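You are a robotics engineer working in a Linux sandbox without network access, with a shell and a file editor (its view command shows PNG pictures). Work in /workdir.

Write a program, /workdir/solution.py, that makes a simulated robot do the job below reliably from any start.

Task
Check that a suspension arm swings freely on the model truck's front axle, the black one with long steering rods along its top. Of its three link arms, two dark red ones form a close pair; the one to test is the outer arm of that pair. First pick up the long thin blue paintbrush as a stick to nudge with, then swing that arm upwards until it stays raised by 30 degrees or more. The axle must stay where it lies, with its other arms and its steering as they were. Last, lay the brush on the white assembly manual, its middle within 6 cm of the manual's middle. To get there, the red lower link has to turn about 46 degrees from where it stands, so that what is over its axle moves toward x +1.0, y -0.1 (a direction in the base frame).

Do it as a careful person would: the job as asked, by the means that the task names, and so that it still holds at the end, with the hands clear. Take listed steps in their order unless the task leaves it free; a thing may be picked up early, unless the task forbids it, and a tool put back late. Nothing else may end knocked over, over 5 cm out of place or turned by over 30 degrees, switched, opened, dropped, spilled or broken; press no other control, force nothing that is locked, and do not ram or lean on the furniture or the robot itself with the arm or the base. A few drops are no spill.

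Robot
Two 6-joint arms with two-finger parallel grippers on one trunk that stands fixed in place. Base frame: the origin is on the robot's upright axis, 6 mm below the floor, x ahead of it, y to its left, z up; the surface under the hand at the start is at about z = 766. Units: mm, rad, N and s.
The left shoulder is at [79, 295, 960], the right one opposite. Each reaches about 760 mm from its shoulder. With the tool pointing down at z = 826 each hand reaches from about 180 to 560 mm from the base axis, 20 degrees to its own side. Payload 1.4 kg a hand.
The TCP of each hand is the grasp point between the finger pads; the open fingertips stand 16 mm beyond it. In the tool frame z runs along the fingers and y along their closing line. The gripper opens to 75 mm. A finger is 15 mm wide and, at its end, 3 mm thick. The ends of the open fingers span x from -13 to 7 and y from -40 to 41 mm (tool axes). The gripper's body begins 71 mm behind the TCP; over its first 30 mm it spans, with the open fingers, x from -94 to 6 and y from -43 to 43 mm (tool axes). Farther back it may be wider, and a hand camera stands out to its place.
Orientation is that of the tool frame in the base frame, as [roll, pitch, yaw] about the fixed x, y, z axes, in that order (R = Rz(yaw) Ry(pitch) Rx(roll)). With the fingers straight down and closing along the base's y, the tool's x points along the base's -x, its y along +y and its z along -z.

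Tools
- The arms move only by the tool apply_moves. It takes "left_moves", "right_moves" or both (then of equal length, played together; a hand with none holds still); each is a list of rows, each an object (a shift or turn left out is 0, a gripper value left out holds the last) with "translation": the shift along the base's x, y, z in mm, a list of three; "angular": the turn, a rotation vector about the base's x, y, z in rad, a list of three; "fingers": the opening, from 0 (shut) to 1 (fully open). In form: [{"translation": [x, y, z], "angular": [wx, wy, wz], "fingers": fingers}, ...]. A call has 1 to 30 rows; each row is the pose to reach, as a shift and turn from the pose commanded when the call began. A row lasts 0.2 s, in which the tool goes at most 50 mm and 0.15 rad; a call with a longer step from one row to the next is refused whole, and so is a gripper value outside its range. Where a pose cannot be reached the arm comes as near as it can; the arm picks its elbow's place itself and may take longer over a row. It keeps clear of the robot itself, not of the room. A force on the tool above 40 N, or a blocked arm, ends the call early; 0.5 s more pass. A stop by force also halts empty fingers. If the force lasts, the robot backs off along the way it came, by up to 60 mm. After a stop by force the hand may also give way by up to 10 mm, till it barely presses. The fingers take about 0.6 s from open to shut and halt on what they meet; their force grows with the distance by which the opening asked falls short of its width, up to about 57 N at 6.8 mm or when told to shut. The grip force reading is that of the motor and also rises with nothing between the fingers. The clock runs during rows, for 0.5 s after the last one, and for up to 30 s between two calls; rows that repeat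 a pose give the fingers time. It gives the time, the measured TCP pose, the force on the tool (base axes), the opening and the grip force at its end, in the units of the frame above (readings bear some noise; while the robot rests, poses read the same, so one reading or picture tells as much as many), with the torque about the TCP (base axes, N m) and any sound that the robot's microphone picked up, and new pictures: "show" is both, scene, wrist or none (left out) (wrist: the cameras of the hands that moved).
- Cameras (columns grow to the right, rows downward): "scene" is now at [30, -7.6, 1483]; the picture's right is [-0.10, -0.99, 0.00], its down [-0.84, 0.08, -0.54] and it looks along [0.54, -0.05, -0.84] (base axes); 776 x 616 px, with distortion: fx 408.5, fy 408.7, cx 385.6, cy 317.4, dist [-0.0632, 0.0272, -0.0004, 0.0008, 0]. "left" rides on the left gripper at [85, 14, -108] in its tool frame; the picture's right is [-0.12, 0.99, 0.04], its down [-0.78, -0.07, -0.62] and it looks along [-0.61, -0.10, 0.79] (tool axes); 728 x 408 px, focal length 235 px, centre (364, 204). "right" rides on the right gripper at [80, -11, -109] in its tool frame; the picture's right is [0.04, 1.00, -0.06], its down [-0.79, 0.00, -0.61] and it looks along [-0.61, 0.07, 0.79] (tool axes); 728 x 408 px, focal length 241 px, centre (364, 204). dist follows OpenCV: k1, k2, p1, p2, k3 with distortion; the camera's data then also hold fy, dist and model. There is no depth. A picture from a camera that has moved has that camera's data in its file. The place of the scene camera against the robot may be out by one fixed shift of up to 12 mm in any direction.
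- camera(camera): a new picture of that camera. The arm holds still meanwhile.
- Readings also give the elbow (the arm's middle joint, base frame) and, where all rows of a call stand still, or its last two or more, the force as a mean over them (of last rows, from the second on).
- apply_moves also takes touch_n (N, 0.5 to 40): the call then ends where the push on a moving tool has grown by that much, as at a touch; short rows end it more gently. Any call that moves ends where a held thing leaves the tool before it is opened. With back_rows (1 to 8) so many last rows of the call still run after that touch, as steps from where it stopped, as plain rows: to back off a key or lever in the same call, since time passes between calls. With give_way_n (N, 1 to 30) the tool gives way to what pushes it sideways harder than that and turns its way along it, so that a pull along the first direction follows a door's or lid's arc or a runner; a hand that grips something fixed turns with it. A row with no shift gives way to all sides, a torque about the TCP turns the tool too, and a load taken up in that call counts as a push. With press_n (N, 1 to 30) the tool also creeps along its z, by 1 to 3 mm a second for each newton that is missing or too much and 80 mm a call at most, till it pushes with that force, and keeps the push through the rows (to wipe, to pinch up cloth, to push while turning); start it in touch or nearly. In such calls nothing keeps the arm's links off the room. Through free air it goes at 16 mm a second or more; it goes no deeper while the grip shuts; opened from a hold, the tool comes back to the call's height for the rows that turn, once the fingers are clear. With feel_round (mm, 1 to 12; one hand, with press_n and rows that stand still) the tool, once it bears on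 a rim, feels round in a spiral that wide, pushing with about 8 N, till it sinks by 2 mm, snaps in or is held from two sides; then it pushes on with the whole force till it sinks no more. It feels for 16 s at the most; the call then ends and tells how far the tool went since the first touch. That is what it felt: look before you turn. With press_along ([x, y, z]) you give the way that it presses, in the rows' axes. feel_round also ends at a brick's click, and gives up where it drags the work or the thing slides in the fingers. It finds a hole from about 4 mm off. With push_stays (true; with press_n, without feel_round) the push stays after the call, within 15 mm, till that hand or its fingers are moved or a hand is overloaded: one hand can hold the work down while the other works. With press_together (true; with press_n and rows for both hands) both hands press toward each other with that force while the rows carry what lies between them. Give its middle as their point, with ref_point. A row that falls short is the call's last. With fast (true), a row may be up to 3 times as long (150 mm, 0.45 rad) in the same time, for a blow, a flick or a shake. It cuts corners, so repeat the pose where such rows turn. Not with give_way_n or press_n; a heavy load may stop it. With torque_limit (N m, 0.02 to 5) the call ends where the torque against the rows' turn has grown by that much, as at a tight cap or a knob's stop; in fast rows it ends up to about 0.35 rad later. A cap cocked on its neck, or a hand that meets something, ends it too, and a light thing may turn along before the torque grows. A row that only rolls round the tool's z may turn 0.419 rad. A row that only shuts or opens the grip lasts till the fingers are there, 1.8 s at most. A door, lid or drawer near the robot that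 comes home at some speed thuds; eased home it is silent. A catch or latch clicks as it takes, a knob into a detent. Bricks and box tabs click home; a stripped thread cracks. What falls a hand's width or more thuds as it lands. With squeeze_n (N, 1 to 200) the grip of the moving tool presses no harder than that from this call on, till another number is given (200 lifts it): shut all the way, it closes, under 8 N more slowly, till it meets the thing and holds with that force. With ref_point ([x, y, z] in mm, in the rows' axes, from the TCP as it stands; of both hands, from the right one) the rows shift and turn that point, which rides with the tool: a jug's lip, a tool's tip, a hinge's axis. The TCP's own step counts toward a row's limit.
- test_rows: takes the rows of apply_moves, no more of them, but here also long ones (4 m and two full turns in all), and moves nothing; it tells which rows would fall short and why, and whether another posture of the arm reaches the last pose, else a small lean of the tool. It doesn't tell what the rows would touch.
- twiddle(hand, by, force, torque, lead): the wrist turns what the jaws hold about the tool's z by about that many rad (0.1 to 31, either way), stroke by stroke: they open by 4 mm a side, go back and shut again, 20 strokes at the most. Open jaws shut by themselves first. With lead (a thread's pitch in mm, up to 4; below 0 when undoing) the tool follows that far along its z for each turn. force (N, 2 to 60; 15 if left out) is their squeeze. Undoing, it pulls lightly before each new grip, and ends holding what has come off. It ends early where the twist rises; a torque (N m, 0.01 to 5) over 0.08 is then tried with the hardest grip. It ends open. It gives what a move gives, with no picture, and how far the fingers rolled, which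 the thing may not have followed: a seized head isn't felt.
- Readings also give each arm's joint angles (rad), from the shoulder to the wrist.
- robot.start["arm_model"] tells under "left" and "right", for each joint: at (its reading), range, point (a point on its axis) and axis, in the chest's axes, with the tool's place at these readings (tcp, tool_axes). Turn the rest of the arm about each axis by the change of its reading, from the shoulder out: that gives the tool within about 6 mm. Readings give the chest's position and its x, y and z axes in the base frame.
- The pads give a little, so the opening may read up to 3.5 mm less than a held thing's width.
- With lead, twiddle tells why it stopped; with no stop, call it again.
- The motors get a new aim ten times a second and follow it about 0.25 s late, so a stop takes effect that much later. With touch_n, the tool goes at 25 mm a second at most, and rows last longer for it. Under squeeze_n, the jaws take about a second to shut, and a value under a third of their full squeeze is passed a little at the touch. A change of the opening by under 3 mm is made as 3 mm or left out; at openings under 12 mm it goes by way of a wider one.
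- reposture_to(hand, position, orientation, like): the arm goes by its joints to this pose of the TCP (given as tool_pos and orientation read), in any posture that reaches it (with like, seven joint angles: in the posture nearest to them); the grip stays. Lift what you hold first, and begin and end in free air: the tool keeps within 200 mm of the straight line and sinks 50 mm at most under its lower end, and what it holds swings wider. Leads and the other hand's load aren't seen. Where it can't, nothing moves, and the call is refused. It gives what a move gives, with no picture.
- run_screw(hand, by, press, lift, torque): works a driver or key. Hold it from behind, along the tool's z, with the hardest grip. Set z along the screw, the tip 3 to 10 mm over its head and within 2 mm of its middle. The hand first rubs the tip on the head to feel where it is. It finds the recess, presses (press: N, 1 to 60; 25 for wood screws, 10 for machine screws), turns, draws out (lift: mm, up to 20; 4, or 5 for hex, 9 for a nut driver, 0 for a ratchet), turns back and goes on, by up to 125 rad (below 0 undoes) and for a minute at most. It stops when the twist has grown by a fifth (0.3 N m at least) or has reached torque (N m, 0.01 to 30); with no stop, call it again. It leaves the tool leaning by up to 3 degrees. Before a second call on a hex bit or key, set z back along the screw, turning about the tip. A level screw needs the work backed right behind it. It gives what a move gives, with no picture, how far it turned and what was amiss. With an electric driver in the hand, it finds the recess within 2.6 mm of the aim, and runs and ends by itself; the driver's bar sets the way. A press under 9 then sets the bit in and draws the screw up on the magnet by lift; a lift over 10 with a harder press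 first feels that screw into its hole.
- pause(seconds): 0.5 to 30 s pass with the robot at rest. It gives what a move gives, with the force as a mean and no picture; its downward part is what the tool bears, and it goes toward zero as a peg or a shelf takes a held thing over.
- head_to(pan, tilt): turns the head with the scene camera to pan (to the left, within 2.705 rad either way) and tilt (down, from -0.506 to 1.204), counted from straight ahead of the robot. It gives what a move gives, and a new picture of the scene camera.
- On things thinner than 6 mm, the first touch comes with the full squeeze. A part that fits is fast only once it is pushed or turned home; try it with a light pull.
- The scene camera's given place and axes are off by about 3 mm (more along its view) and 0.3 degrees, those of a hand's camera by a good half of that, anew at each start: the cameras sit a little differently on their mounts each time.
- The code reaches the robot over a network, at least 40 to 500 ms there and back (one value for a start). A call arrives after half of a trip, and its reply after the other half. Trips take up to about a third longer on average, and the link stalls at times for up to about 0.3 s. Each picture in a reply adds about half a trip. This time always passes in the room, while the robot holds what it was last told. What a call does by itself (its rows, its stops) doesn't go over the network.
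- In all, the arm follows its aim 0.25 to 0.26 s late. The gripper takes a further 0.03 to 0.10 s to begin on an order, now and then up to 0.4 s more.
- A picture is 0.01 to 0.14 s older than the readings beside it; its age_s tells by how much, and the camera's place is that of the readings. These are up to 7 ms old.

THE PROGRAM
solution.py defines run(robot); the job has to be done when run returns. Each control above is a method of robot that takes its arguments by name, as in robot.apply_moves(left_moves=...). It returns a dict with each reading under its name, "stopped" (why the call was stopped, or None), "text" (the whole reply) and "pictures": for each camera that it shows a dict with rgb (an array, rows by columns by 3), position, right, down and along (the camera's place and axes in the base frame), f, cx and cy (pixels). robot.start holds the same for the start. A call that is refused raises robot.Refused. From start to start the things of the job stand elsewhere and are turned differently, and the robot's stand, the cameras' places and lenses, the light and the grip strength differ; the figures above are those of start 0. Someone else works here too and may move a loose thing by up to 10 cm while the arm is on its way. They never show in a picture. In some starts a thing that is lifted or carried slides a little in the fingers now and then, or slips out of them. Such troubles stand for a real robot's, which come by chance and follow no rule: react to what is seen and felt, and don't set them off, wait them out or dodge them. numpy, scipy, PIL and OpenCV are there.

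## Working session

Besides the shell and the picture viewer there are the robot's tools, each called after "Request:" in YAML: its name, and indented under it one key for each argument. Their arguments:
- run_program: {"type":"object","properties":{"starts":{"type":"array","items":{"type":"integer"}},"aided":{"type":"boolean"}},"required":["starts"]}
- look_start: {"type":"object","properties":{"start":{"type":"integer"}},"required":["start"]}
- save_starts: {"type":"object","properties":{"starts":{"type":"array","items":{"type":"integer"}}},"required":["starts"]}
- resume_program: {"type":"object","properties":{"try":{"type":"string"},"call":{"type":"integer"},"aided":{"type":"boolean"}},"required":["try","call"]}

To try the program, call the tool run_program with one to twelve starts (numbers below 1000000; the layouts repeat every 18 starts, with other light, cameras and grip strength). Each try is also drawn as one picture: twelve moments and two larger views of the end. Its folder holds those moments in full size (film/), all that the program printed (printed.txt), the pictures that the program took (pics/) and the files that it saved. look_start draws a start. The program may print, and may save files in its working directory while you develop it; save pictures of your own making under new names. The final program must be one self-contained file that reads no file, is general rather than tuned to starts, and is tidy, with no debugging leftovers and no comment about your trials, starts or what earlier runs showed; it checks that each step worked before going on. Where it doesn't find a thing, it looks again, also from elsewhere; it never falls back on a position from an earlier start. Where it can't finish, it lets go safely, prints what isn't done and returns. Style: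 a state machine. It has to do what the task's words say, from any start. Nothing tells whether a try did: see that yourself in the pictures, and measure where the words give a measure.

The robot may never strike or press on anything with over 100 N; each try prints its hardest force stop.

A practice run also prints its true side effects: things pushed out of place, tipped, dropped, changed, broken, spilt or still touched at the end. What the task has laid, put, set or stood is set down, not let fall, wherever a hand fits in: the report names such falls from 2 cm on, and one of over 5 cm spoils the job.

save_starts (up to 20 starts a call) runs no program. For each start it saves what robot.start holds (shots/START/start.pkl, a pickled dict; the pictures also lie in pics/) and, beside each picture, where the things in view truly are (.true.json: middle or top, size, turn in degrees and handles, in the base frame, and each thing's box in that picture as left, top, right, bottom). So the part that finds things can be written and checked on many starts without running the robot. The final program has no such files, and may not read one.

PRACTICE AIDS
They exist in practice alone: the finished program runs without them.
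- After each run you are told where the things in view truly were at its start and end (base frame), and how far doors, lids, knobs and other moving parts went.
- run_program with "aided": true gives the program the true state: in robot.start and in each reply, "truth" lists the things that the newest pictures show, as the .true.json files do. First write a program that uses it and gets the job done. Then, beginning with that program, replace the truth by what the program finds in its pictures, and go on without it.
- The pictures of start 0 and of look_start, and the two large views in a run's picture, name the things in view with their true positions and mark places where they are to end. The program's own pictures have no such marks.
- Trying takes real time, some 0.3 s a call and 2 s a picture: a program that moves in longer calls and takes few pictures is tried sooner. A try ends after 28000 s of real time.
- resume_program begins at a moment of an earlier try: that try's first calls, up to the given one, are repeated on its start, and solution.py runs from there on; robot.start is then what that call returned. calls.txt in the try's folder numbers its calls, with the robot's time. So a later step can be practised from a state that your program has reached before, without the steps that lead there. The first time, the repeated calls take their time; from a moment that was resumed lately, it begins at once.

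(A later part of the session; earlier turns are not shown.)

```bash
cd /workdir && sed -n 420,860p solution.py
```

```text
def red_ends(camera, rod, other):
    """The pixels at the two ends of the red link that is near `rod` rather than `other`, and which are true ends."""
    first, last = camera.project(rod)
    scale = np.linalg.norm(camera.project(rod.mean(axis=0) + camera.axes[:, 0]) - camera.project(rod.mean(axis=0)))
    length = np.linalg.norm(last - first)
    if not (0.4 < scale < 5 and 12 < length < 300):
        return None
    along = (last - first) / length
    side = np.array([-along[1], along[0]])
    steps, across = np.arange(-16 * scale, length + 16 * scale, 0.5), np.arange(-10 * scale, 10 * scale, 0.5)
    pixels = grid(first, along, steps, side, across).astype(np.float32)
    rgb = cv2.remap(camera.rgb, pixels[..., 0], pixels[..., 1], cv2.INTER_LINEAR)
    smooth, on_brush = cv2.GaussianBlur(rgb, (0, 0), 1.2), blueness(rgb) > 0.2 * (rgb[..., 2] + 20)
    nearer = distance_to(pixels, first, last) < distance_to(pixels, *camera.project(other))
    red = redness(smooth) * nearer
    coloured = np.percentile(red.max(axis=1), 75) > 9
    if not coloured:           # a link that faces away from the light shows only as a dark line on the mat
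        dark = ridges(-np.log(smooth[..., 2] + 20), 1, 2 * int(10 * scale) + 1) * nearer * ~on_brush
        red += 8 * np.maximum(dark - 0.4, 0) * ((steps > 0) & (steps < length))[:, None]
    level = np.percentile(red.max(axis=1), 75)
    patches = list(blobs(red > max(0.3 * level, 1.5), 60)) if level > 2.5 else []
    if not patches:
        return None
    rows, columns = max(patches, key=lambda patch: red[patch].sum())
    line = np.polyfit(steps[rows], across[columns], 1, w=np.sqrt(red[rows, columns]))
    on_rod = np.abs(across - np.polyval(line, steps)[:, None]) < 2.5 * scale
    profile = (red * on_rod).sum(axis=1)
    run = longest_run(profile > 0.5 * np.median(profile[np.unique(rows)]), gap=int(20 * scale))
    if run is None or steps[run[1]] - steps[run[0]] < 0.4 * length:
        return None
    ends, whole = [], []
    for index, outward in zip(run, (-0.25, 0.25)):
        step = steps[index] + outward
        end = first + along * step + side * np.polyval(line, step)
        inside = np.all(end > 3 * scale) and np.all(end < np.array(camera.rgb.shape[1::-1]) - 3 * scale)
        behind_brush = (on_brush & on_rod)[max(index - 6, 0):index + 7].any()
        ends.append(end)
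        whole.append(inside and coloured and not behind_brush and 2 < index < len(steps) - 3)
    return np.array(ends), np.array(whole)


def fit_axle(camera, guess, shift_doubt, turn_doubt, swing_doubt, need_both=False):
    """Fit the axle to the red links in a close picture. The doubts (mm, degrees) weigh the guess."""
    aligned = align_reds(camera, guess, min(4 * shift_doubt, 16), round(1.5 * swing_doubt))
    rods = aligned.world(swung(OUTER_RED, aligned.raised)), aligned.world(INNER_RED)
    outer = red_ends(camera, *rods)
    inner = red_ends(camera, *rods[::-1]) if camera.sees(rods[1], 10).all() else None
    if outer is None or (need_both and inner is None):
        return None
    pivot = OUTER_RED.mean(axis=0)
    doubts = np.r_[[shift_doubt] * 3, turn_doubt, turn_doubt, 2 * turn_doubt, swing_doubt]

    def changed(change):
        axes = guess.axes @ turn(np.radians(change[3:6]))
        return Axle(guess.world(pivot) + change[:3] - axes @ pivot, axes, guess.raised + change[6])

    def misses(change, trusted):
        axle, result = changed(change), [change / doubts, 3.0 * (1 - np.ravel(trusted))]
        for seen, rod, trust in zip((outer, inner), (swung(OUTER_RED, axle.raised), INNER_RED), (trusted, 1)):
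            if seen is not None:
                ends, whole = seen
                expected = camera.project(axle.world(rod))
                along, miss = unit(expected[1] - expected[0]), (expected - ends) / 0.5
                result += [miss @ along * whole * trust, miss @ [-along[1], along[0]]]
        return np.concatenate(result)

    # In dim light the red's ends may be misread, so the fit may leave them out at a price.
    fit = min((least_squares(misses, np.zeros(7), args=(trusted,)) for trusted in itertools.product((1, 0), repeat=2)),
              key=lambda fit: fit.cost)
    seen = changed(fit.x)
    return seen if fit.cost < 25 and LINK_RANGE[0] - 3 < seen.raised < LINK_RANGE[1] + 5 else None


def measure_axle(camera, guess):
    """The axle and its link's angle in a close picture of both red links, or None."""
    rough, seen = guess, None
    for reach, angles in ((45, (0, 23, 46)), (0, range(0, 55, 3))):
        rough, score = max((search_axle(camera, replace(rough, raised=raised), reach) for raised in angles),
                           key=lambda match: match[1])
    if score < 1.3:
        return None
    if guess.raised < 3 and rough.raised < 10:         # most likely the link still lies on the table
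        seen = fit_axle(camera, replace(rough, raised=0.0), 12.0, 3.0, 1.0, need_both=True)
    return seen or fit_axle(camera, rough, 12.0, 3.0, 6.0, need_both=True)


# --------------------------------------------------------------------------- seeing the manual

MANUAL_SIZE = np.array([279.0, 216.0])


@dataclass
class Manual:
    """The middle of the manual and the direction (degrees) of its long sides."""
    middle: np.ndarray
    direction: float


def find_manual(camera, z, x_range, y_range):
    """The white rectangle of the manual's size with print on it, or None if no place clearly fits best.

    The paper may look lighter or darker than the mat or only differ in tint, so an edge of either sign and
    in any colour counts, if it runs along the whole side.
    """
    grey = cv2.GaussianBlur(camera.rgb.mean(axis=2), (0, 0), 0.6)
    paper = cv2.morphologyEx(grey, cv2.MORPH_CLOSE, np.ones((5, 5), np.uint8))
    zone = level_grid(x_range, y_range, z, 10.0)
    dark = (paper < 0.55 * np.percentile(camera.sample(zone, paper), 85)).astype(np.float32)
    ink = np.clip((1 - grey / (paper + 1) - 0.03) / 0.04, 0, 1) * (1 - cv2.dilate(dark, np.ones((7, 7), np.uint8)))
    layers = cv2.GaussianBlur(np.dstack([np.log(camera.rgb + 20), 2 * ink - 6 * dark]), (0, 0), 0.85)
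    clear = np.pad(1 - camera.hidden[1:-1, 1:-1], 1)

    step, centre = 3.0, zone.mean(axis=(0, 1))
    radius = flat_distance(centre, zone[0, 0]) + MANUAL_SIZE[0] / 2
    steps = np.arange(-radius, radius, step)
    size = np.round(MANUAL_SIZE / step).astype(int)
    fits = []
    for direction in range(0, 180, 2):
        points = grid(centre, heading(direction), steps, heading(direction + 90), steps)
        seen, in_view = camera.sample(points, layers), camera.sample(points, clear)
        score = ndimage.uniform_filter(seen[..., 3] * in_view, size - 4)
        for axis in (0, 1):
            rise = np.clip(np.gradient(seen[..., :3], axis=axis) / 0.02, -1, 1) * in_view[..., None]
            rise = ndimage.uniform_filter1d(rise, size[1 - axis] - 4, axis=1 - axis)
            edge = ndimage.maximum_filter1d((rise ** 2).max(axis=2), 5, axis=axis)
            for side in (1, -1):
                score += np.roll(edge, side * (size[axis] // 2), axis=axis) / 4
        inside = np.all(np.abs(points - centre) <= zone[-1, -1] - centre + step, axis=-1)
        fits.append((score[inside], points[inside], np.full(inside.sum(), direction)))
    scores, middles, directions = map(np.concatenate, zip(*fits))
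    best = scores.argmax()
    rival = scores[np.linalg.norm(middles - middles[best], axis=1) > 40].max()
    if scores[best] < 0.4 or scores[best] - rival < 0.12:
        return None
    return Manual(middles[best], directions[best])


# --------------------------------------------------------------------------- the arms

FULL_OPENING, PICK_OPENING, NARROW_OPENING = 75.0, 36.0, 18.0
FINGERTIP = np.array([[7.0, 0.0, 16.0], [-13.0, 0.0, 16.0]])       # its corners in the tool frame
FINGER = np.array([[8, -1, 18], [-13, -1, 18], [8, 5, 18],         # a wedge round a finger; y counts from its pad
                   [8, -1, -62], [4, 38, -62], [-40, -1, -55]])
TABLE_GUESS = 764.0                                                # until the hand has touched the table
FRICTION_LAG = np.array([0.004, 0.013, 0.0, 0.010, 0.005, 0.004, 0.006])   # rad that a joint trails its aim


def in_steps(poses, length, angle):
    """The way from the first pose through the others, in steps of at most this length and angle."""
    result = []
    for (position, axes), (goal, goal_axes) in zip(poses, poses[1:]):
        shift, spin = np.asarray(goal, float) - position, turn_vector(goal_axes @ axes.T)
        count = int(np.ceil(max(np.linalg.norm(shift) / length, np.linalg.norm(spin) / angle, 1.0)))
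        result += [(position + shift * part, turn(spin * part) @ axes) for part in np.arange(1, count + 1) / count]
    return result


class Arm:
    """One arm. It aims each joint ahead by the lag that friction causes, and learns that lag as it moves."""

    def __init__(self, rig, name):
        self.rig, self.name = rig, name
        start = rig.reading
        model = start["arm_model"][name]
        chest = np.array(start["chest position"], float)
        self.home = np.array(model["at"], float)
        self.limits = np.array(model["range"], float)
        self.points = np.array(model["point"], float) + chest
        self.hinges = np.array(model["axis"], float)
        self.home_pose = np.array(model["tcp"], float) + chest, np.array(model["tool_axes"], float).T
        self.base = self.points[0]
        self.mount = Camera(start["pictures"][name]).in_frame(*self.pose)
        self.table_z = TABLE_GUESS
        self.stand_margin = 2.0
        self.forget_aim()

    def forget_aim(self):
        self.aim = self.pose
        self.lead = np.zeros(7)
        self.lag_up, self.lag_down = FRICTION_LAG.copy(), -FRICTION_LAG

    def read(self, what):
        return self.rig.reading[f"{self.name}_{what}"]

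    @property
    def position(self):
        return np.array(self.read("tool_pos"), float)

    @property
    def axes(self):
        return Rotation.from_euler("xyz", self.read("orientation")).as_matrix()

    @property
    def pose(self):
        return self.position, self.axes

    @property
    def opening(self):
        return self.read("grip_width")

    @property
    def holding(self):
        """Whether the fingers stand as far apart as the brush is thick."""
        return 1.2 < self.opening < 13

    def forward(self, joints):
        """The tool's position and axes at these joint angles, and their Jacobian."""
        rotation, shift, hinges, points = np.eye(3), np.zeros(3), [], []
        steps = turn(self.hinges * (joints - self.home)[:, None])
        for hinge, point, step in zip(self.hinges, self.points, steps):
            hinges.append(rotation @ hinge)
            points.append(rotation @ point + shift)
            shift = shift + rotation @ (point - step @ point)
            rotation = rotation @ step
        position = rotation @ self.home_pose[0] + shift
        jacobian = np.hstack([np.cross(hinges, position - points), 200 * np.array(hinges)]).T
        return position, rotation @ self.home_pose[1], jacobian

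    def inverse(self, position, axes, joints=None):
        """The joint angles that come nearest to a pose, and by how much they miss it."""
        if joints is None:
            bearing = np.radians(azimuth(position - self.base)) * np.sign(self.hinges[0, 2])
            joints = np.r_[bearing, self.home[1:6], 0.0]
        for _ in range(40):
            at, at_axes, jacobian = self.forward(joints)
            error = np.r_[position - at, 200 * turn_vector(axes @ at_axes.T)]
            if np.linalg.norm(error) < 0.03:
                break
            for _ in range(3):             # the other joints make up for those that stand at their stops
                step = np.linalg.solve(jacobian.T @ jacobian + 50 * np.eye(7), jacobian.T @ error)
                jacobian[:, joints == np.where(step < 0, *self.limits.T)] = 0.0
            joints = np.clip(joints + step * min(1.0, 0.5 / np.abs(step).max()), *self.limits.T)
        return joints, float(np.linalg.norm(error))

    def room(self, position, axes):
        """The least room (rad) that a joint has at a pose; below 0 out of reach."""
        joints, miss = self.inverse(position, axes)
        free = np.minimum(joints - self.limits[:, 0], self.limits[:, 1] - joints)
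        free[3] = min(free[3], (joints[3] - 0.45) / 2)         # the elbow is not to straighten
        return -1.0 if miss > 1.0 else np.delete(free, 2).min()

    def hull(self, position, axes, opening):
        """The balls (x, y, z, radius) that the robot keeps off itself: six about the fingers, then the hand's."""
        fingers = (5, opening / 2 + 1, 14, 18), (-3, opening / 2, -13, 28), (0, opening / 2 + 19, -53, 22)
        body = (0, 31, -72, 23), (-80, 7, -71, 53)
        camera = (*(self.mount.position + (15, 0, -10)), 24)
        pairs = [(x, side * y, z, radius) for x, y, z, radius in fingers + body for side in (1, -1)]
        balls = np.array([*pairs, camera])
        return np.column_stack([position + balls[:, :3] @ axes.T, balls[:, 3]])

    def stand_gap(self, position, axes, opening):
        """How much nearer to the stand the hand may come than it is at a pose. The fingertips fit under its edge."""
        x, _, z, radius = self.hull(position, axes, opening).T
        below = np.maximum(STAND_BOTTOM - 0.42 * radius - z, 0.0)
        gaps = x - radius + below - STAND_FRONT - self.stand_margin
        return gaps[z - radius < STAND_TOP + self.stand_margin].min(initial=np.inf)

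    def off_stand(self, position, axes, opening, gap=0.0):
        """The pose, moved out if it leaves less than this gap to the stand."""
        return position + np.clip(gap - self.stand_gap(position, axes, opening), 0, 60) * heading(0), axes

    def plan(self, waypoints, speed):
        """The joints' aims that lead through the waypoints, and which way each joint turns last."""
        joints, _ = self.inverse(*self.pose, np.array(self.read("joint angles"), float))
        resting, lead, way, aims = joints, self.lead, np.zeros(7), []
        for pose in in_steps([self.pose, *waypoints], 0.2 * speed, 0.115):
            joints, miss = self.inverse(*pose, joints)
            if miss > 25:
                raise StepFailed(f"the way leads out of the {self.name} arm's reach")
            moving = np.abs(joints - resting) > 0.0015
            way = np.where(moving, np.sign(joints - resting), way)
            resting = np.where(moving, joints, resting)
            lead = np.where(way > 0, self.lag_up, np.where(way < 0, self.lag_down, lead))
            aims.append(np.clip(resting + lead, *0.985 * self.limits.T))
        return aims, way

    def rows(self, poses):
        """The poses as steps from the present aim."""
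        return [{"translation": (position - self.aim[0]).tolist(),
                 "angular": turn_vector(axes @ self.aim[1].T).tolist()} for position, axes in poses]

    def send(self, rows, **options):
        reply = self.rig.call("apply_moves", **{f"{self.name}_moves": rows}, **options)
        if "would meet the robot's body" in reply["text"]:
            self.stand_margin += 2.0
        if reply["stopped"] or "out of reach" in reply["text"]:
            self.forget_aim()
            raise StepFailed(f"the {self.name} arm was stopped: {reply['stopped'] or 'out of reach'}")

    def move(self, *waypoints, speed=180.0, touching=False):
        """Go through the waypoints (position, axes). `touching` says that something may hold the tool back."""
        aims, way = self.plan(waypoints, speed)
        poses = [self.off_stand(*self.forward(joints)[:2], self.opening) for joints in aims + aims[-1:]]
        poses = in_steps([self.aim, *poses], 48.0, 0.145)
        for first in range(0, len(poses), 30):
            part = poses[first:first + 30]
            self.send(self.rows(part))
            self.aim = part[-1]
        self.lead = np.clip(self.inverse(*self.aim, aims[-1])[0] - self.inverse(*self.pose, aims[-1])[0], -0.03, 0.03)
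        if touching:
            self.lead = np.clip(self.lead, self.lag_down, self.lag_up)
        elif np.linalg.norm(self.position - waypoints[-1][0]) > 25:
            raise StepFailed(f"the {self.name} arm does not get where it should")
        else:
            self.lag_up = np.where(way > 0, 0.3 * self.lag_up + 0.7 * self.lead, self.lag_up)
            self.lag_down = np.where(way < 0, 0.3 * self.lag_down + 0.7 * self.lead, self.lag_down)

    def rise(self, by, **options):
        """Move up, and a little away from the stand where the hand is close to it."""
        self.move(self.off_stand(self.position + by * UP, self.axes, self.opening, max(by, 0) / 8), **options)

    def grip(self, opening, squeeze=200.0):
        """Move only the fingers, and wait for them."""
        self.send([{"fingers": opening / FULL_OPENING}] * 4, squeeze_n=squeeze)

    def joint_way(self, start, goal):
        """Poses from one pose to another as the joints turn evenly, so that none runs into its limit."""
        first, last = self.inverse(*start)[0], self.inverse(*goal)[0]
        count = int(np.abs(last - first).max() / 0.33) + 2
        return [self.forward(joints)[:2] for joints in np.linspace(first, last, count)]

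    def travel(self, pose):
        """Go to a pose at a height that clears the stand and the things on the table."""
        clear = max(self.table_z + 130, STAND_TOP + 48)
        high = [(at_height(at, max(at[2], clear)), axes) for at, axes in (self.pose, pose)]
        self.move(*self.joint_way(*high), pose)

    def touch_down(self, position, axes):
        """Lower the hand past a pose till the fingertips bear on what is below, and tell its height."""
        way = [(position, axes)]
        give = np.clip((flat_distance(position, self.base) - 170) / 10, 0, 12)         # a folded arm is stiff
        for depth in np.arange(give, 67, 6):
            self.move(*way, (position - depth * UP, axes), speed=40, touching=True)
            way = []
            held_back = self.position[2] - (position[2] - depth)
            if held_back > (3 if self.read("contact_force")[2] > 10 else 7):
                return self.position[2] + (FINGERTIP @ self.axes[2]).min() - abs(self.axes[2, 1]) * self.opening / 2
        raise StepFailed("the fingers do not meet the table")

    def bear_lightly(self):
        """Keep the fingertips on the table with a few newtons. The arm is the softer the farther it reaches."""
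        self.rise(-np.clip(flat_distance(self.position, self.base) / 42, 4, 8), touching=True)

    def look(self):
        camera = Camera(self.rig.call("camera", camera=self.name)["pictures"][self.name])
        for side in (1, -1):
            corners = self.mount.project((FINGER + (0, self.opening / 2, 0)) * (1, side, 1))
            cv2.fillConvexPoly(camera.hidden, cv2.convexHull(corners.astype(np.int32)), 1.0)
        return camera


class Rig:
    """The robot with its latest readings."""

    def __init__(self, robot):
        self.robot = robot
        self.reading = robot.start
        self.left, self.right = Arm(self, "left"), Arm(self, "right")

    def call(self, control, **arguments):
        try:
            reply = getattr(self.robot, control)(**arguments)
        except self.robot.Refused as refusal:
            raise StepFailed(f"{control} was refused: {refusal}") from refusal
        if "left_tool_pos" in reply:
            self.reading = reply
        return reply

    def look(self, pan=0.0, tilt=1.0):
        return Camera(self.call("head_to", pan=pan, tilt=tilt)["pictures"]["scene"])


# --------------------------------------------------------------------------- nudging the link

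LEVER = 53.0                   # how far from the hinge the brush goes under the link
LINK_SIDE = 2.6                # the link's y there
OVERLAP = 6.0                  # how far the point is to go past the link's middle
POINT_RADIUS = 1.5
TOUCH_DISTANCE = 3.9           # between the middle lines of the link and the point when they touch
DIP = 5.0
RIM_HEIGHT = 23.0              # what the brush and the fingers clear beside the axle
CLEAR_HEIGHT = 95.0            # above the raised link
PRESS_ANGLE = 23.0             # degrees by which the table makes the brush pivot, so that it surely touches
LIGHT_SQUEEZE = 10.0           # N; under it the brush pivots easily in the pads
RAISE_TO, RAISED_ENOUGH = 46.0, 35.0           # degrees; the job asks for 30


def cluttered(camera, axle, points):
    """Where something lies on the white mat about the axle, for a grid of points."""
    mat = np.percentile(camera.sample(level_grid((-40, 140), (-120, 60), 0, 6) + axle.origin).mean(axis=2), 80)
    return (camera.sample(points).mean(axis=2) < 0.4 * mat) & (axle.local(points)[..., 0] > -80)


def ways_in(camera, axle, stick_out):
    """Directions (axle frame) and slopes at which the brush clears what lies beside the link, the freest first."""
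    spot = np.array([-LEVER, LINK_SIDE, 3.0])
    steps = np.arange(16.0, stick_out + 36.0)
    ways = []
    for direction in range(240, 276, 5):
        lane = grid(spot, -heading(direction), steps, heading(direction + 90), np.arange(-6.0, 6.1, 2.0))
        taken = cluttered(camera, axle, axle.world(lane)).any(axis=1)
        free = steps[taken.argmax()] if taken.any() else steps[-1]
        slope = np.degrees(np.arctan2(RIM_HEIGHT, free + OVERLAP))
        if free < stick_out + 25:
            slope = max(slope, np.degrees(np.arcsin((RIM_HEIGHT + 7) / stick_out)))
        ways.append((free - 0.4 * abs(direction - 270), direction, float(np.clip(slope, 20, 31))))
    return [way[1:] for way in sorted(ways, reverse=True)]


class AxleView:
    """Keeps the tool's pose in the axle's frame: readings carry it along, the hand's pictures correct it."""

    def __init__(self, arm, axle):
        self.arm, self.frame, self.raised = arm, axle.axes, axle.raised
        self.shift, self.twist = -at_height(axle.origin, arm.table_z) @ axle.axes, np.eye(3)
        self.direction = 270

    @property
    def position(self):
        return self.arm.position @ self.frame + self.shift

    @property
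    def axes(self):
        return self.twist @ self.frame.T @ self.arm.axes

    def for_arm(self, position, axes):
        return self.frame @ (position - self.shift), self.frame @ self.twist.T @ axes

    def picture(self):
        """A new picture, with the camera told in the tool frame."""
        return self.arm.look().in_frame(*self.arm.pose)

    def from_axle(self, camera):
        return camera.in_frame(-self.axes.T @ self.position, self.axes.T)

    def accept(self, seen):
        self.shift = self.shift + seen.local(self.position) - self.position
        self.twist, self.raised = seen.axes.T @ self.twist, seen.raised

    def lookout(self, offset=(0, 0, 0)):
        """The arm's pose over the axle tube from which its camera sees the red links beside the fingers."""
```

```bash
cd /workdir && sed -n 860,1200p solution.py
```

```text
        """The arm's pose over the axle tube from which its camera sees the red links beside the fingers."""
        mount = self.arm.mount
        ray = mount.ray((mount.centre[0], 85))
        axes = tool_axes(self.direction, -20 - np.degrees(np.arctan2(ray[0], ray[2])), -16)
        eye = np.add((15, -15, 15), offset) - 235 * axes @ ray
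        return self.for_arm(eye - axes @ mount.position, axes)

    def survey(self):
        """From above, measure where the axle lies and how far the link is raised."""
        for offset in ((0, 0, 0), (20, -20, 5), (-25, 15, 10), (-100, -10, 10)):
            pose = self.lookout(offset)
            if self.arm.room(*pose) > 0:
                self.arm.move(pose, speed=120)
                guess = Axle(np.zeros(3), np.eye(3), self.raised)
                seen = measure_axle(self.from_axle(self.picture()), guess)
                if seen is not None:
                    self.accept(seen)
                    return self.raised
        raise StepFailed("the hand's camera does not find the red links")


class Nudge(AxleView):
    """Guides the point of the held brush under the link and lifts it, by the hand's own camera.

    The brush pivots in the pads under a light push, so lowering the hand keeps its point down on the table.
    """

    def __init__(self, arm, axle, slant):
        super().__init__(arm, axle)
        self.aim_axes, self.low_slope = self.axes, 0.0
        self.slant, self.stick_out, self.side = slant, 0.0, 0.0
        self.measure_point(self.picture())

    @property
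    def point(self):
        return self.position + self.axes @ self.point_in_tool(self.slant)

    @property
    def slope(self):
        return self.slant - np.degrees(np.arcsin(self.axes[2, 0]))

    def point_in_tool(self, slant):
        return GRIP_POINT + self.stick_out * slanting(slant) + [0.0, self.side, 0.0]

    def keep_above_table(self):
        while self.point[2] < POINT_RADIUS and self.slant > -30:
            self.slant -= 0.2

    def measure_point(self, camera, near_link=False):
        """See how far the point sticks out, unless the link may be hiding it."""
        pixel = held_point(camera, self.slant)
        if pixel is None:
            raise StepFailed("the brush's point does not stick out of the fingers")
        if near_link:
            view = self.from_axle(camera)
            rod = swung(OUTER_RED, self.raised)
            if abs(unit(np.cross(view.ray(pixel), rod[1] - rod[0])) @ (view.position - rod[0])) < 6:
                return
        normal, ray = slanting(self.slant + 90), camera.ray(pixel)
        point = camera.position + ray * ((GRIP_POINT - camera.position) @ normal) / (ray @ normal)
        self.stick_out, self.side = (point - GRIP_POINT) @ slanting(self.slant), point[1]
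        if self.stick_out < 42 or not camera.sees(point + 4 * slanting(self.slant)):
            raise StepFailed("the brush has slid too far in the fingers")

    def observe(self, doubts=(2.0, 0.6, 0.1), swing=0.0):
        """Correct the pose by a picture; `swing` is the angle by which the link has presumably been moved."""
        camera = self.picture()
        view, guess = self.from_axle(camera), Axle(np.zeros(3), np.eye(3), self.raised + swing)
        seen = fit_axle(view, guess, *doubts) or fit_axle(view, guess, 5.0, 2.5, 8.0)
        if seen is None:
            raise StepFailed("the link is not where it should be")
        self.accept(seen)
        self.keep_above_table()
        self.measure_point(camera, near_link=self.point[2] < self.beside_link()[2] + 10)

    def pose(self, point, slope=None):
        """The arm's pose that brings the brush's point to a place; with `slope`, pressed down to that slope."""
        slant = self.slant if slope is None else slope + np.degrees(np.arcsin(self.aim_axes[2, 0]))
        return self.for_arm(point - self.aim_axes @ self.point_in_tool(slant), self.aim_axes)

    def go(self, *poses, **options):
        self.arm.move(*poses, **options)
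        if not self.arm.holding:
            raise StepFailed("the brush has slipped out of the fingers")
        self.keep_above_table()

    def face(self, direction, slope):
        """Take this way in for the brush, and tell whether the arm can work from it."""
        self.direction, self.low_slope = direction, slope
        self.aim_axes = tool_axes(direction, max(self.slant - slope - PRESS_ANGLE, -36.0))
        poses = self.lookout(), self.pose((-LEVER, -OVERLAP, 0), slope), self.pose((-30, -OVERLAP, 50), slope)
        return all(self.arm.room(*pose) > 0.06 for pose in poses)

    def beside_link(self):
        return swung(HINGE + [-LEVER, LINK_SIDE + 10, 1.3], self.raised)

    def land(self):
        """Set the point on the table beside the link.

        The camera cannot tell how far off the point is, so the point comes in along its line of sight.
        """
        spot = self.beside_link()
        back = self.aim_axes @ unit(self.arm.mount.position - self.point_in_tool(self.slant))
        hover = spot + 45 * back + [0, -8, 5]
        self.go(self.pose(at_height(hover, max(hover[2], 75))), self.pose(hover), speed=80)
        self.observe(doubts=(5.0, 2.0, 0.1))
        self.go(self.pose(spot + 20 * back), speed=40)
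        self.arm.grip(0, LIGHT_SQUEEZE)
        self.observe()
        ground, slope = at_height(spot, POINT_RADIUS) - heading(90), self.low_slope + 3
        arc = [self.pose(spot, between) for between in np.linspace(self.slope, slope, 4)]
        self.go(*arc, self.pose(ground, slope), speed=25, touching=True)
        self.observe()
        if self.slope > slope + 2.5:           # the soft arm has given way instead of the brush
            self.go(self.pose(ground, slope - min(self.slope - slope, 8.0)), speed=25, touching=True)
            self.observe()

    def deepest(self):
        """The y to which the point can slide along the table before the sloping brush wedges against the link."""
        slope = np.radians(self.slope)
        depth = ((self.beside_link()[2] - POINT_RADIUS) * np.cos(slope) - TOUCH_DISTANCE) / max(np.sin(slope), 0.1)
        return LINK_SIDE - np.clip(depth, 1.5, OVERLAP)

    def slide_under(self):
        """Slide the point along the table under the link, as the hand sinks a little more."""
        x, link_at, lag = self.beside_link()[0], self.shift[1], 0.0
        for _ in range(10):
            _, y, z = self.point
            if y < max(self.deepest() + 1.5, LINK_SIDE - OVERLAP / 2):
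                return
            if self.shift[1] - link_at > 8:
                raise StepFailed("the brush pushes the link aside")
            if y > LINK_SIDE and z > max(self.beside_link()[2] - TOUCH_DISTANCE, 4.0):     # too high to pass under
                y, sinking = max(y, LINK_SIDE + 7), 3.0
            else:
                y = max(self.deepest(), min(y - 5.5, LINK_SIDE + 2)) - lag
                sinking = np.clip(self.slope - self.low_slope, 0.7, 2.0)
            self.go(self.pose((x, y, POINT_RADIUS), self.slope - sinking), speed=18, touching=True)
            lag = np.clip(self.point[1] - y, 0.0, 4.0)
            self.observe()
        raise StepFailed("the brush does not get under the link")

    def lift(self):
        """Carry the link up along its arc, a stretch at a time.

        Where the point has to go farther in, it first dips clear of the link, so as not to push the axle aside.
        """
        start = self.raised
        lever = -self.point[0] / np.cos(np.radians(start))

        def under_link(angle, y, dip=0.0):
            return self.pose((-lever * np.cos(np.radians(max(angle, start))), y,
                              POINT_RADIUS + lever * np.sin(np.radians(angle)) - dip))

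        self.arm.grip(0)
        for _ in range(8):
            _, y, z = self.point
            angle = np.degrees(np.arcsin(np.clip((z - POINT_RADIUS) / lever, 0.0, 0.9)))
            if self.raised > RAISE_TO - 4:
                return
            if self.raised < angle - 12:
                raise StepFailed("the link does not follow the brush")
            way, goal = [], angle + np.clip(0.55 * (RAISE_TO - self.raised), 2.5, 15.0)
            if y > LINK_SIDE - 0.6 * OVERLAP and z > DIP + POINT_RADIUS and self.raised < RAISED_ENOUGH:
                way = [under_link(angle, y, DIP), under_link(angle, LINK_SIDE - OVERLAP, DIP)]
                y = LINK_SIDE - OVERLAP
            self.go(*way, *[under_link(between, y) for between in np.linspace(angle, goal, 4)[1:]], speed=25)
            self.observe(doubts=(2.0, 0.6, 8.0), swing=max(goal - max(angle, start), 0.0))

    def withdraw(self):
        """Draw the point out sideways, so that it can rise without touching the link, and rise."""
        x, y, z = self.point
        if z < self.beside_link()[2] + 10:
            y = max(y, LINK_SIDE + 16)
            self.arm.move(self.pose((x - 3, y, max(z - 2, 3.0))), speed=30, touching=True)
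        self.arm.move(self.pose((x - 10, y, CLEAR_HEIGHT)), speed=80)

    def attempt(self):
        """Slide under the link and lift it once. The hand always ends clear of the link."""
        try:
            self.land()
            self.slide_under()
            self.lift()
        finally:
            self.arm.grip(0)
            self.withdraw()


# --------------------------------------------------------------------------- taking and carrying the brush

LANE_X = 285.0                 # the middle of the bare strip of table between the robot and the mat
LANE_Y = {"left": (20.0, 260.0), "right": (-260.0, -20.0)}
MAT_X = 420.0                  # beyond this, things stand on the table
LOOK_HEIGHT, HOVER_HEIGHT, CARRY_HEIGHT = 70.0, 28.0, 40.0
RAKE_BEHIND, RAKE_STROKE = 15.0, 65.0          # where fingertips that draw the brush out come down, and how far they go


@dataclass(frozen=True)
class Grasp:
    """How a hand holds the brush: how far from the point, whether the tool's x faces the point, and its tilt."""
    arm: Arm
    distance: float
    faces_point: bool
    lean: float = 0.0
    bank: float = 0.0
    opening: float = PICK_OPENING

    def centred_pose(self, brush, height):
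        """The tool's pose over a lying brush, with its lowest fingertip `height` above the table."""
        axes = tool_axes(azimuth(-brush.along if self.faces_point else brush.along), self.lean, self.bank)
        z = self.arm.table_z + height - (FINGERTIP @ axes[2]).min()
        return at_height(brush.at(self.distance) - axes @ GRIP_POINT, z), axes

    def stand_gap(self, brush, sinking=14.0):
        """The gap to the stand with the fingertips on the table, which may lie lower than it is thought to."""
        position, axes = self.centred_pose(brush, 0)
        return min(self.arm.stand_gap(position - depth * UP, axes, self.opening) for depth in (0, sinking))

    def pose(self, brush, height):
        """The centred pose, or one beside it where the stand is in the way."""
        return self.arm.off_stand(*self.centred_pose(brush, height), self.opening)

    def likeness(self, other):
        """How much two grasps have in common, from 0 to 1."""
        if (self.arm, self.faces_point) != (other.arm, other.faces_point):
            return 0.0
        return np.mean([True, self.distance == other.distance, self.lean == other.lean, self.bank == other.bank])

    @property
    def middle(self):
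        """The brush's middle in the tool frame."""
        return GRIP_POINT + slanting(self.lean) * (self.distance - BRUSH_LENGTH / 2) * (1 if self.faces_point else -1)

    def in_lane(self, position, axes):
        """This pose, shifted so that the brush is over the bare strip, where it can be turned freely."""
        x, y, _ = position + axes @ self.middle
        return position + [LANE_X - x, np.clip(y, *LANE_Y[self.arm.name]) - y, 0.0], axes

    def reaches(self, brush, room=0.08, gap=6.0):
        """Whether the hand gets to the brush and from there to the bare strip, with so much to spare."""
        lane = self.in_lane(*self.pose(brush, CARRY_HEIGHT))
        if self.stand_gap(brush) < gap or self.arm.stand_gap(*lane, self.opening) < 6:
            return False
        return all(self.arm.room(*pose) > room for pose in (self.pose(brush, -12), self.pose(brush, LOOK_HEIGHT), lane))

    def hangs_over_things(self, brush):
        x, _, z, radius = self.arm.hull(*self.pose(brush, 0), self.opening)[8:].T
        return np.any((x + radius / 2 > MAT_X) & (z - radius / 2 < self.arm.table_z + 58))

    def lift(self, brush):
        """Lift the brush off the table, first drawing it out if it lies under the stand's edge."""
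        position, axes = self.arm.pose
        out = max(STAND_FRONT + 40 - min(brush.point[0], brush.at(BRUSH_LENGTH)[0]), 0.0)
        self.arm.move(*[(position + [out, 0.0, z], axes) for z in (10.0, CARRY_HEIGHT)], speed=50, touching=True)

    def carry(self, pose):
        """Carry the brush low over the table to a pose."""
        ends = self.in_lane(*self.arm.pose), self.in_lane(*pose)
        way = [axes for _, axes in self.arm.joint_way(*ends)]
        middles = np.linspace(*[position + axes @ self.middle for position, axes in ends], len(way))
        self.arm.move(*[(middle - axes @ self.middle, axes) for middle, axes in zip(middles, way)], pose, speed=140)

    def first_place(self, places):
        """The first of these places where the brush can be laid, and the grasp rolled about the brush for it."""
        options = itertools.product(range(len(places)), (0, 12, -12, 22, -22, 32, -32))
        for rank, bank in sorted(options, key=lambda option: option[0] + 3 * abs(option[1])):
            grasp = replace(self, bank=bank)
            if grasp.reaches(places[rank]):
                return grasp, places[rank]
        return None


def stick_grasp(arm, brush, **spare):
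    """The grasp that leaves as much of the point sticking out as the hand's camera sees, or None."""
    for lean in (20, 14):
        distance = max([52] + [d for d in range(52, 84)
                               if arm.mount.sees(GRIP_POINT + slanting(lean - PRESS_ANGLE) * (d + 14), 4)])
        grasp = Grasp(arm, distance, True, lean)
        if grasp.reaches(brush, **spare) and not grasp.hangs_over_things(brush):
            return grasp
    return None


def carrying_grasps(arms):
    """All grasps for carrying, each with how awkward it is."""
    distances, leans, banks = (118, 100, 140, 80, 160, 62, 182, 45), (0, 15, -15, 30, -30), (0, 10, -10)
    for (rank, arm), distance, faces_point, lean, bank in itertools.product(
            enumerate(arms), distances, (True, False), leans, banks):
        awkward = 0.3 * rank + abs(distance - 118) / 40 + abs(lean) / 20 + abs(bank) / 14
        yield Grasp(arm, distance, faces_point, lean, bank), awkward


def raking_grasp(arms, brush):
    """How shut fingers best get behind a brush that lies close to the stand, or None."""
    behind = brush.moved_out(-RAKE_BEHIND)
    grasps = [Grasp(*choice, opening=0.0) for choice in itertools.product(
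        arms, (118, 80, 150, 45, 180), (True, False), (0, 15, -15), (18, -18, 28, -28, 38, -38, 48, -48))]

    def cost(grasp):
        falls_short = max(-grasp.stand_gap(behind), 0.0)
        return falls_short + abs(grasp.distance - 118) / 40 + abs(grasp.lean) / 20 + abs(grasp.bank) / 4

    for grasp in sorted(grasps, key=cost):
        poses = grasp.pose(brush, LOOK_HEIGHT), grasp.pose(behind, -12), grasp.pose(brush.moved_out(RAKE_STROKE), 20)
        if grasp.stand_gap(brush) > -12 and all(grasp.arm.room(*pose) > 0.08 for pose in poses):
            return grasp
    return None


def places_for_stick(arm):
    """Places from which this hand can take the brush as a stick."""
    places = [Brush.centred((LANE_X, y), pointing) for y in (140, 70)
              for pointing in sorted(range(40, 260, 10), key=lambda pointing: abs(pointing - 110))]
    return [place for place in places if stick_grasp(arm, place, room=0.2, gap=20)]


def places_between_hands():
    return [Brush.centred((LANE_X, 10), pointing) for pointing in (100, 260, 280, 80, 130, 230, 310, 50, 180, 0)]


def places_on_manual(arm, manual):
    """Places on the manual, from its very middle and along its length to a little nearer to the arm."""
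    nearer = unit(at_height(arm.base - manual.middle, 0))
    options = sorted(itertools.product((0, 15, 30), range(-90, 90, 15)), key=lambda o: o[0] + abs(o[1]) / 4)
    return [Brush.centred(manual.middle + nearer * shift, manual.direction + skew + flip)
            for shift, skew in options for flip in (0, 180)]


# --------------------------------------------------------------------------- the job

BRUSH_ZONE = (120, 720), (-520, 620)
AXLE_ZONE = (200, 1000), (-400, 700)
MANUAL_ZONE = (330, 680), (-400, 0)
PARKED = {"left": (np.array([270.0, 470.0, 980.0]), tool_axes(205)),
          "right": (np.array([270.0, -470.0, 980.0]), tool_axes(155))}
HEAD_POSES = (0.0, 1.0), (0.3, 0.9), (-0.3, 0.9), (0.0, 0.7)
SEARCH_POSES = (("left", (290, 120, 910), tool_axes(80)), ("right", (290, -120, 910), tool_axes(280)),
                ("left", (380, 330, 930), tool_axes(180)), ("right", (400, -250, 1000), tool_axes(180)),
                ("right", (380, -200, 1000), tool_axes(180, -22)))
LAID_WELL = 46.0                               # mm; the job allows 60
MOST_FAILURES, MOST_PICKS = 14, 20
```

```bash
cd /workdir && sed -n 1200,1457p solution.py
```

```text
MOST_FAILURES, MOST_PICKS = 14, 20


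class Job:
    """The state machine. Each state is a method that returns the next one, or raises StepFailed."""

    def __init__(self, robot):
        self.rig = Rig(robot)
        self.left, self.right = self.rig.left, self.rig.right
        self.scene = self.axle = self.manual = self.brush = None
        self.raised = 0.0          # the link's angle as last measured
        self.grasp = None          # the grasp in use
        self.tried = []            # the grasps tried since the brush was last lifted
        self.places = None         # where the brush is to be laid; None while it serves as a stick
        self.laid = False
        self.failures = self.picks = self.attempts = 0

    def run(self):
        state = self.look_round
        while state is not None:
            try:
                state = state()
            except (StepFailed, ValueError) as failure:        # ValueError: a fit to a picture has broken down
                print(f"{state.__name__}: {failure}")
                self.failures += 1
                state = self.recover if self.failures < MOST_FAILURES else self.give_up

    # ---- looking

    def park(self, but=None):
        for arm in (self.left, self.right):
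            if arm is not but and np.linalg.norm(arm.position - PARKED[arm.name][0]) > 25:
                arm.travel(PARKED[arm.name])

    def views(self, zone):
        """The latest picture of the scene, then others with the head turned, then the hands' from over the zone."""
        yield self.scene
        for head in HEAD_POSES[1:]:
            yield self.rig.look(*head)
        near = [pose for pose in SEARCH_POSES if zone[1][0] < pose[1][1] < zone[1][1]]
        for name, position, axes in sorted(near, key=lambda pose: flat_distance(pose[1], np.mean(zone, axis=1))):
            arm = getattr(self, name)
            arm.grip(FULL_OPENING)
            arm.travel((np.array(position, float), axes))
            camera = arm.look()
            self.park()
            yield camera

    def search(self, what, find, height, zone):
        for camera in self.views(zone):
            found = find(camera, (self.left.table_z + self.right.table_z) / 2 + height, *zone)
            if found is not None:
                return found
        raise StepFailed(f"the {what} is nowhere to be seen")

    def look_closely(self, ground):
        """The brush as the working hand sees it, if it lies at this height."""
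        seen = find_brush(self.grasp.arm.look(), ground + BRUSH_RADIUS, *BRUSH_ZONE, self.brush)
        if seen is None:
            raise StepFailed("the hand's camera does not find the brush")
        return seen

    def crowding(self, distance):
        """How much of the fingers' room beside the brush, so far from its point, other things take up."""
        beside = np.r_[-30:-10:3, 12:31:3]
        points = grid(self.brush.at(distance), self.brush.along, np.arange(-18, 19, 3),
                      np.cross(UP, self.brush.along), beside)
        return float(cluttered(self.scene, self.axle, points).mean())

    # ---- states

    def look_round(self):
        self.park()
        self.scene = self.rig.look(*HEAD_POSES[0])
        self.brush = self.search("brush", find_brush, BRUSH_RADIUS, BRUSH_ZONE)
        self.laid = False
        if self.raised < RAISED_ENOUGH:
            self.axle = self.search("axle", functools.partial(find_axle, raised=self.raised), 0.0, AXLE_ZONE)
            return self.choose_grasp
        self.manual = self.search("manual", find_manual, BRUSH_RADIUS, MANUAL_ZONE)
        self.laid = flat_distance(self.brush.middle, self.manual.middle) < LAID_WELL
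        return self.check_link if self.laid else self.choose_grasp

    def choose_grasp(self):
        """Take the brush as a stick, or else by the soundest grasp that brings it to where it is needed next."""
        self.picks += 1
        if self.picks > MOST_PICKS:
            return self.give_up
        between = [place for place in places_between_hands() if flat_distance(place.middle, self.brush.middle) > 35]
        if self.raised < RAISED_ENOUGH:
            self.grasp, self.places = stick_grasp(self.left, self.brush), None
            if self.grasp and self.tried.count(self.grasp) < 2 and self.crowding(self.grasp.distance) < 0.02:
                return self.pick_up
            ready = places_for_stick(self.left)
            places = {self.left: ready, self.right: ready + between}
        else:
            places = {self.right: places_on_manual(self.right, self.manual) + between, self.left: between}
        crowding = functools.cache(self.crowding)

        def cost(option):
            grasp, awkward = option
            cramped = np.clip(1 - grasp.stand_gap(self.brush, 30) / 14, 0, 1)
            return awkward + cramped + 12 * crowding(grasp.distance) + sum(map(grasp.likeness, self.tried))

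        for grasp, _ in sorted(carrying_grasps(places), key=cost):
            if (grasp.reaches(self.brush, gap=0.0) and not grasp.hangs_over_things(self.brush)
                    and grasp.first_place(places[grasp.arm])):
                self.grasp, self.places = grasp, places[grasp.arm]
                return self.pick_up
        self.grasp = raking_grasp(places, self.brush) if self.brush.middle[0] < LANE_X - RAKE_STROKE else None
        if self.grasp is None:
            raise StepFailed("neither hand reaches the brush")
        return self.rake_out

    def rake_out(self):
        """Draw the brush away from the stand with the shut fingertips, so that there is room to grasp it."""
        grasp, arm = self.grasp, self.grasp.arm
        self.park(but=arm)
        arm.grip(0)
        arm.travel(grasp.pose(self.brush, LOOK_HEIGHT))
        arm.table_z = arm.touch_down(*grasp.pose(self.look_closely(arm.table_z).moved_out(35), 0))
        self.brush = self.look_closely(arm.table_z)
        stroke = (35, 20), (-RAKE_BEHIND, 18), (-RAKE_BEHIND, -3), (RAKE_STROKE, 0), (RAKE_STROKE - 10, 20)
        arm.move(*[grasp.pose(self.brush.moved_out(out), height) for out, height in stroke], speed=30, touching=True)
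        return self.look_round

    def pick_up(self):
        arm = self.grasp.arm
        self.tried.append(self.grasp)
        self.park(but=arm)
        if not self.straddle():
            return self.choose_grasp
        arm.grip(0)
        if arm.holding:
            self.grasp.lift(self.brush)
        if not arm.holding:
            arm.grip(NARROW_OPENING)
            raise StepFailed("the fingers have not caught the brush")
        self.tried.clear()
        return self.raise_link if self.places is None else self.put_down

    def straddle(self):
        """Bring the open fingers down on both sides of the brush, looking again at each height.

        False if the brush turns out to lie where this grasp does not reach.
        """
        grasp, arm = self.grasp, self.grasp.arm
        heights = [LOOK_HEIGHT, HOVER_HEIGHT + (20 if self.crowding(grasp.distance) > 0.1 else 0), 0.0]
        level, ground = 0, arm.table_z
        arm.grip(grasp.opening)
        arm.travel(grasp.pose(self.brush, LOOK_HEIGHT))
        for _ in range(12):
            seen = self.look_closely(ground)
            same_way_round, self.brush = seen.along @ self.brush.along > 0, seen
            if not (same_way_round and grasp.reaches(seen, room=0.0, gap=-3.0)):
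                return False
            position, axes = grasp.pose(seen, heights[level])
            miss = np.abs(np.array([seen.along, np.cross(UP, seen.along)]) @ (position - arm.position))
            skew = np.degrees(np.linalg.norm(turn_vector(axes @ arm.axes.T)))
            near = miss[0] < (6 if self.places is None else 12) and miss[1] < grasp.opening / 5 and skew < 8
            if level == 2 and near:
                arm.table_z = ground
                arm.bear_lightly()
                return True
            if level == 1 and near:
                level, ground = 2, arm.touch_down(*grasp.pose(seen, 0))
            else:
                if level == 2:
                    arm.rise(heights[1], speed=80, touching=True)
                level = 0 if miss.max() > 30 else 1
                arm.move(grasp.pose(seen, heights[level]), speed=100)
        raise StepFailed("the fingers do not come to stand beside the brush")

    def raise_link(self):
        nudge = Nudge(self.left, replace(self.axle, raised=self.raised), self.grasp.lean)
        ways = [way for way in ways_in(self.scene, self.axle, nudge.stick_out) if nudge.face(*way)]
        if not ways:
            raise StepFailed("the left hand does not reach the link")
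        nudge.face(*ways[self.attempts // 2 % len(ways)])
        self.grasp.carry(nudge.lookout())
        self.raised = nudge.survey()
        if self.raised < RAISED_ENOUGH:
            self.attempts += 1
            try:
                nudge.attempt()
            except StepFailed as failure:
                print(f"raise_link: {failure}")
            self.grasp, self.raised = replace(self.grasp, distance=nudge.stick_out, lean=nudge.slant), nudge.raised
            self.raised = nudge.survey()
        if self.raised < RAISED_ENOUGH:
            raise StepFailed("the link is not raised enough")
        self.places = places_between_hands()
        return self.put_down

    def put_down(self):
        found = self.grasp.first_place(self.places)
        if found is None:
            raise StepFailed("there is no place within reach to lay the brush")
        grasp, place = found
        grasp.carry(grasp.pose(place, CARRY_HEIGHT))
        if not grasp.arm.holding:
            raise StepFailed("the brush has slipped out of the fingers")
        grasp.arm.touch_down(*grasp.pose(place, 4))
        self.let_go(grasp.arm)
        return self.look_round

    @staticmethod
    def let_go(arm):
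        """Ease off the table, open the fingers and rise."""
        arm.rise(1.0, touching=True)
        arm.grip(24)
        arm.rise(60, speed=80)

    def check_link(self):
        view = AxleView(self.left, replace(self.axle, raised=self.raised))
        self.left.grip(FULL_OPENING)
        self.left.travel(view.lookout())
        self.raised = view.survey()
        self.park()
        if self.raised < RAISED_ENOUGH - 2:
            return self.look_round
        print(f"Done: the arm stays raised by {self.raised:.0f} degrees, and the brush lies "
              f"{flat_distance(self.brush.middle, self.manual.middle):.0f} mm from the manual's middle.")
        return None

    def recover(self):
        """Lay down what is held, bring the hands up, and start afresh from what is seen."""
        for arm in (self.left, self.right):
            if arm.position[2] < arm.table_z + 50:
                arm.rise(arm.table_z + 55 - arm.position[2], speed=60, touching=True)
        if self.grasp is not None and self.grasp.arm.holding:
            self.places = places_between_hands()
            return self.put_down
        return self.look_round

    def give_up(self):
        """Set down what is held on the bare strip and bring the hands clear, even if a move is stopped."""
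        steps = [self.park]
        if self.grasp is not None and self.grasp.arm.holding:
            arm = self.grasp.arm
            position, axes = self.grasp.in_lane(arm.position, tool_axes(azimuth(arm.axes[:, 0]), self.grasp.lean))
            steps = [lambda: arm.move((position, axes), speed=80),
                     lambda: arm.touch_down(at_height(position, arm.table_z + 25), axes),
                     lambda: self.let_go(arm), self.park]
        for step in steps:
            try:
                step()
            except StepFailed as failure:
                print(f"give_up: {failure}")
        if self.raised < RAISED_ENOUGH:
            print("Not done: the outer red arm is not raised by 30 degrees.")
        if not self.laid:
            print("Not done: the brush does not lie on the manual.")
        return None


def run(robot):
    Job(robot).run()
```

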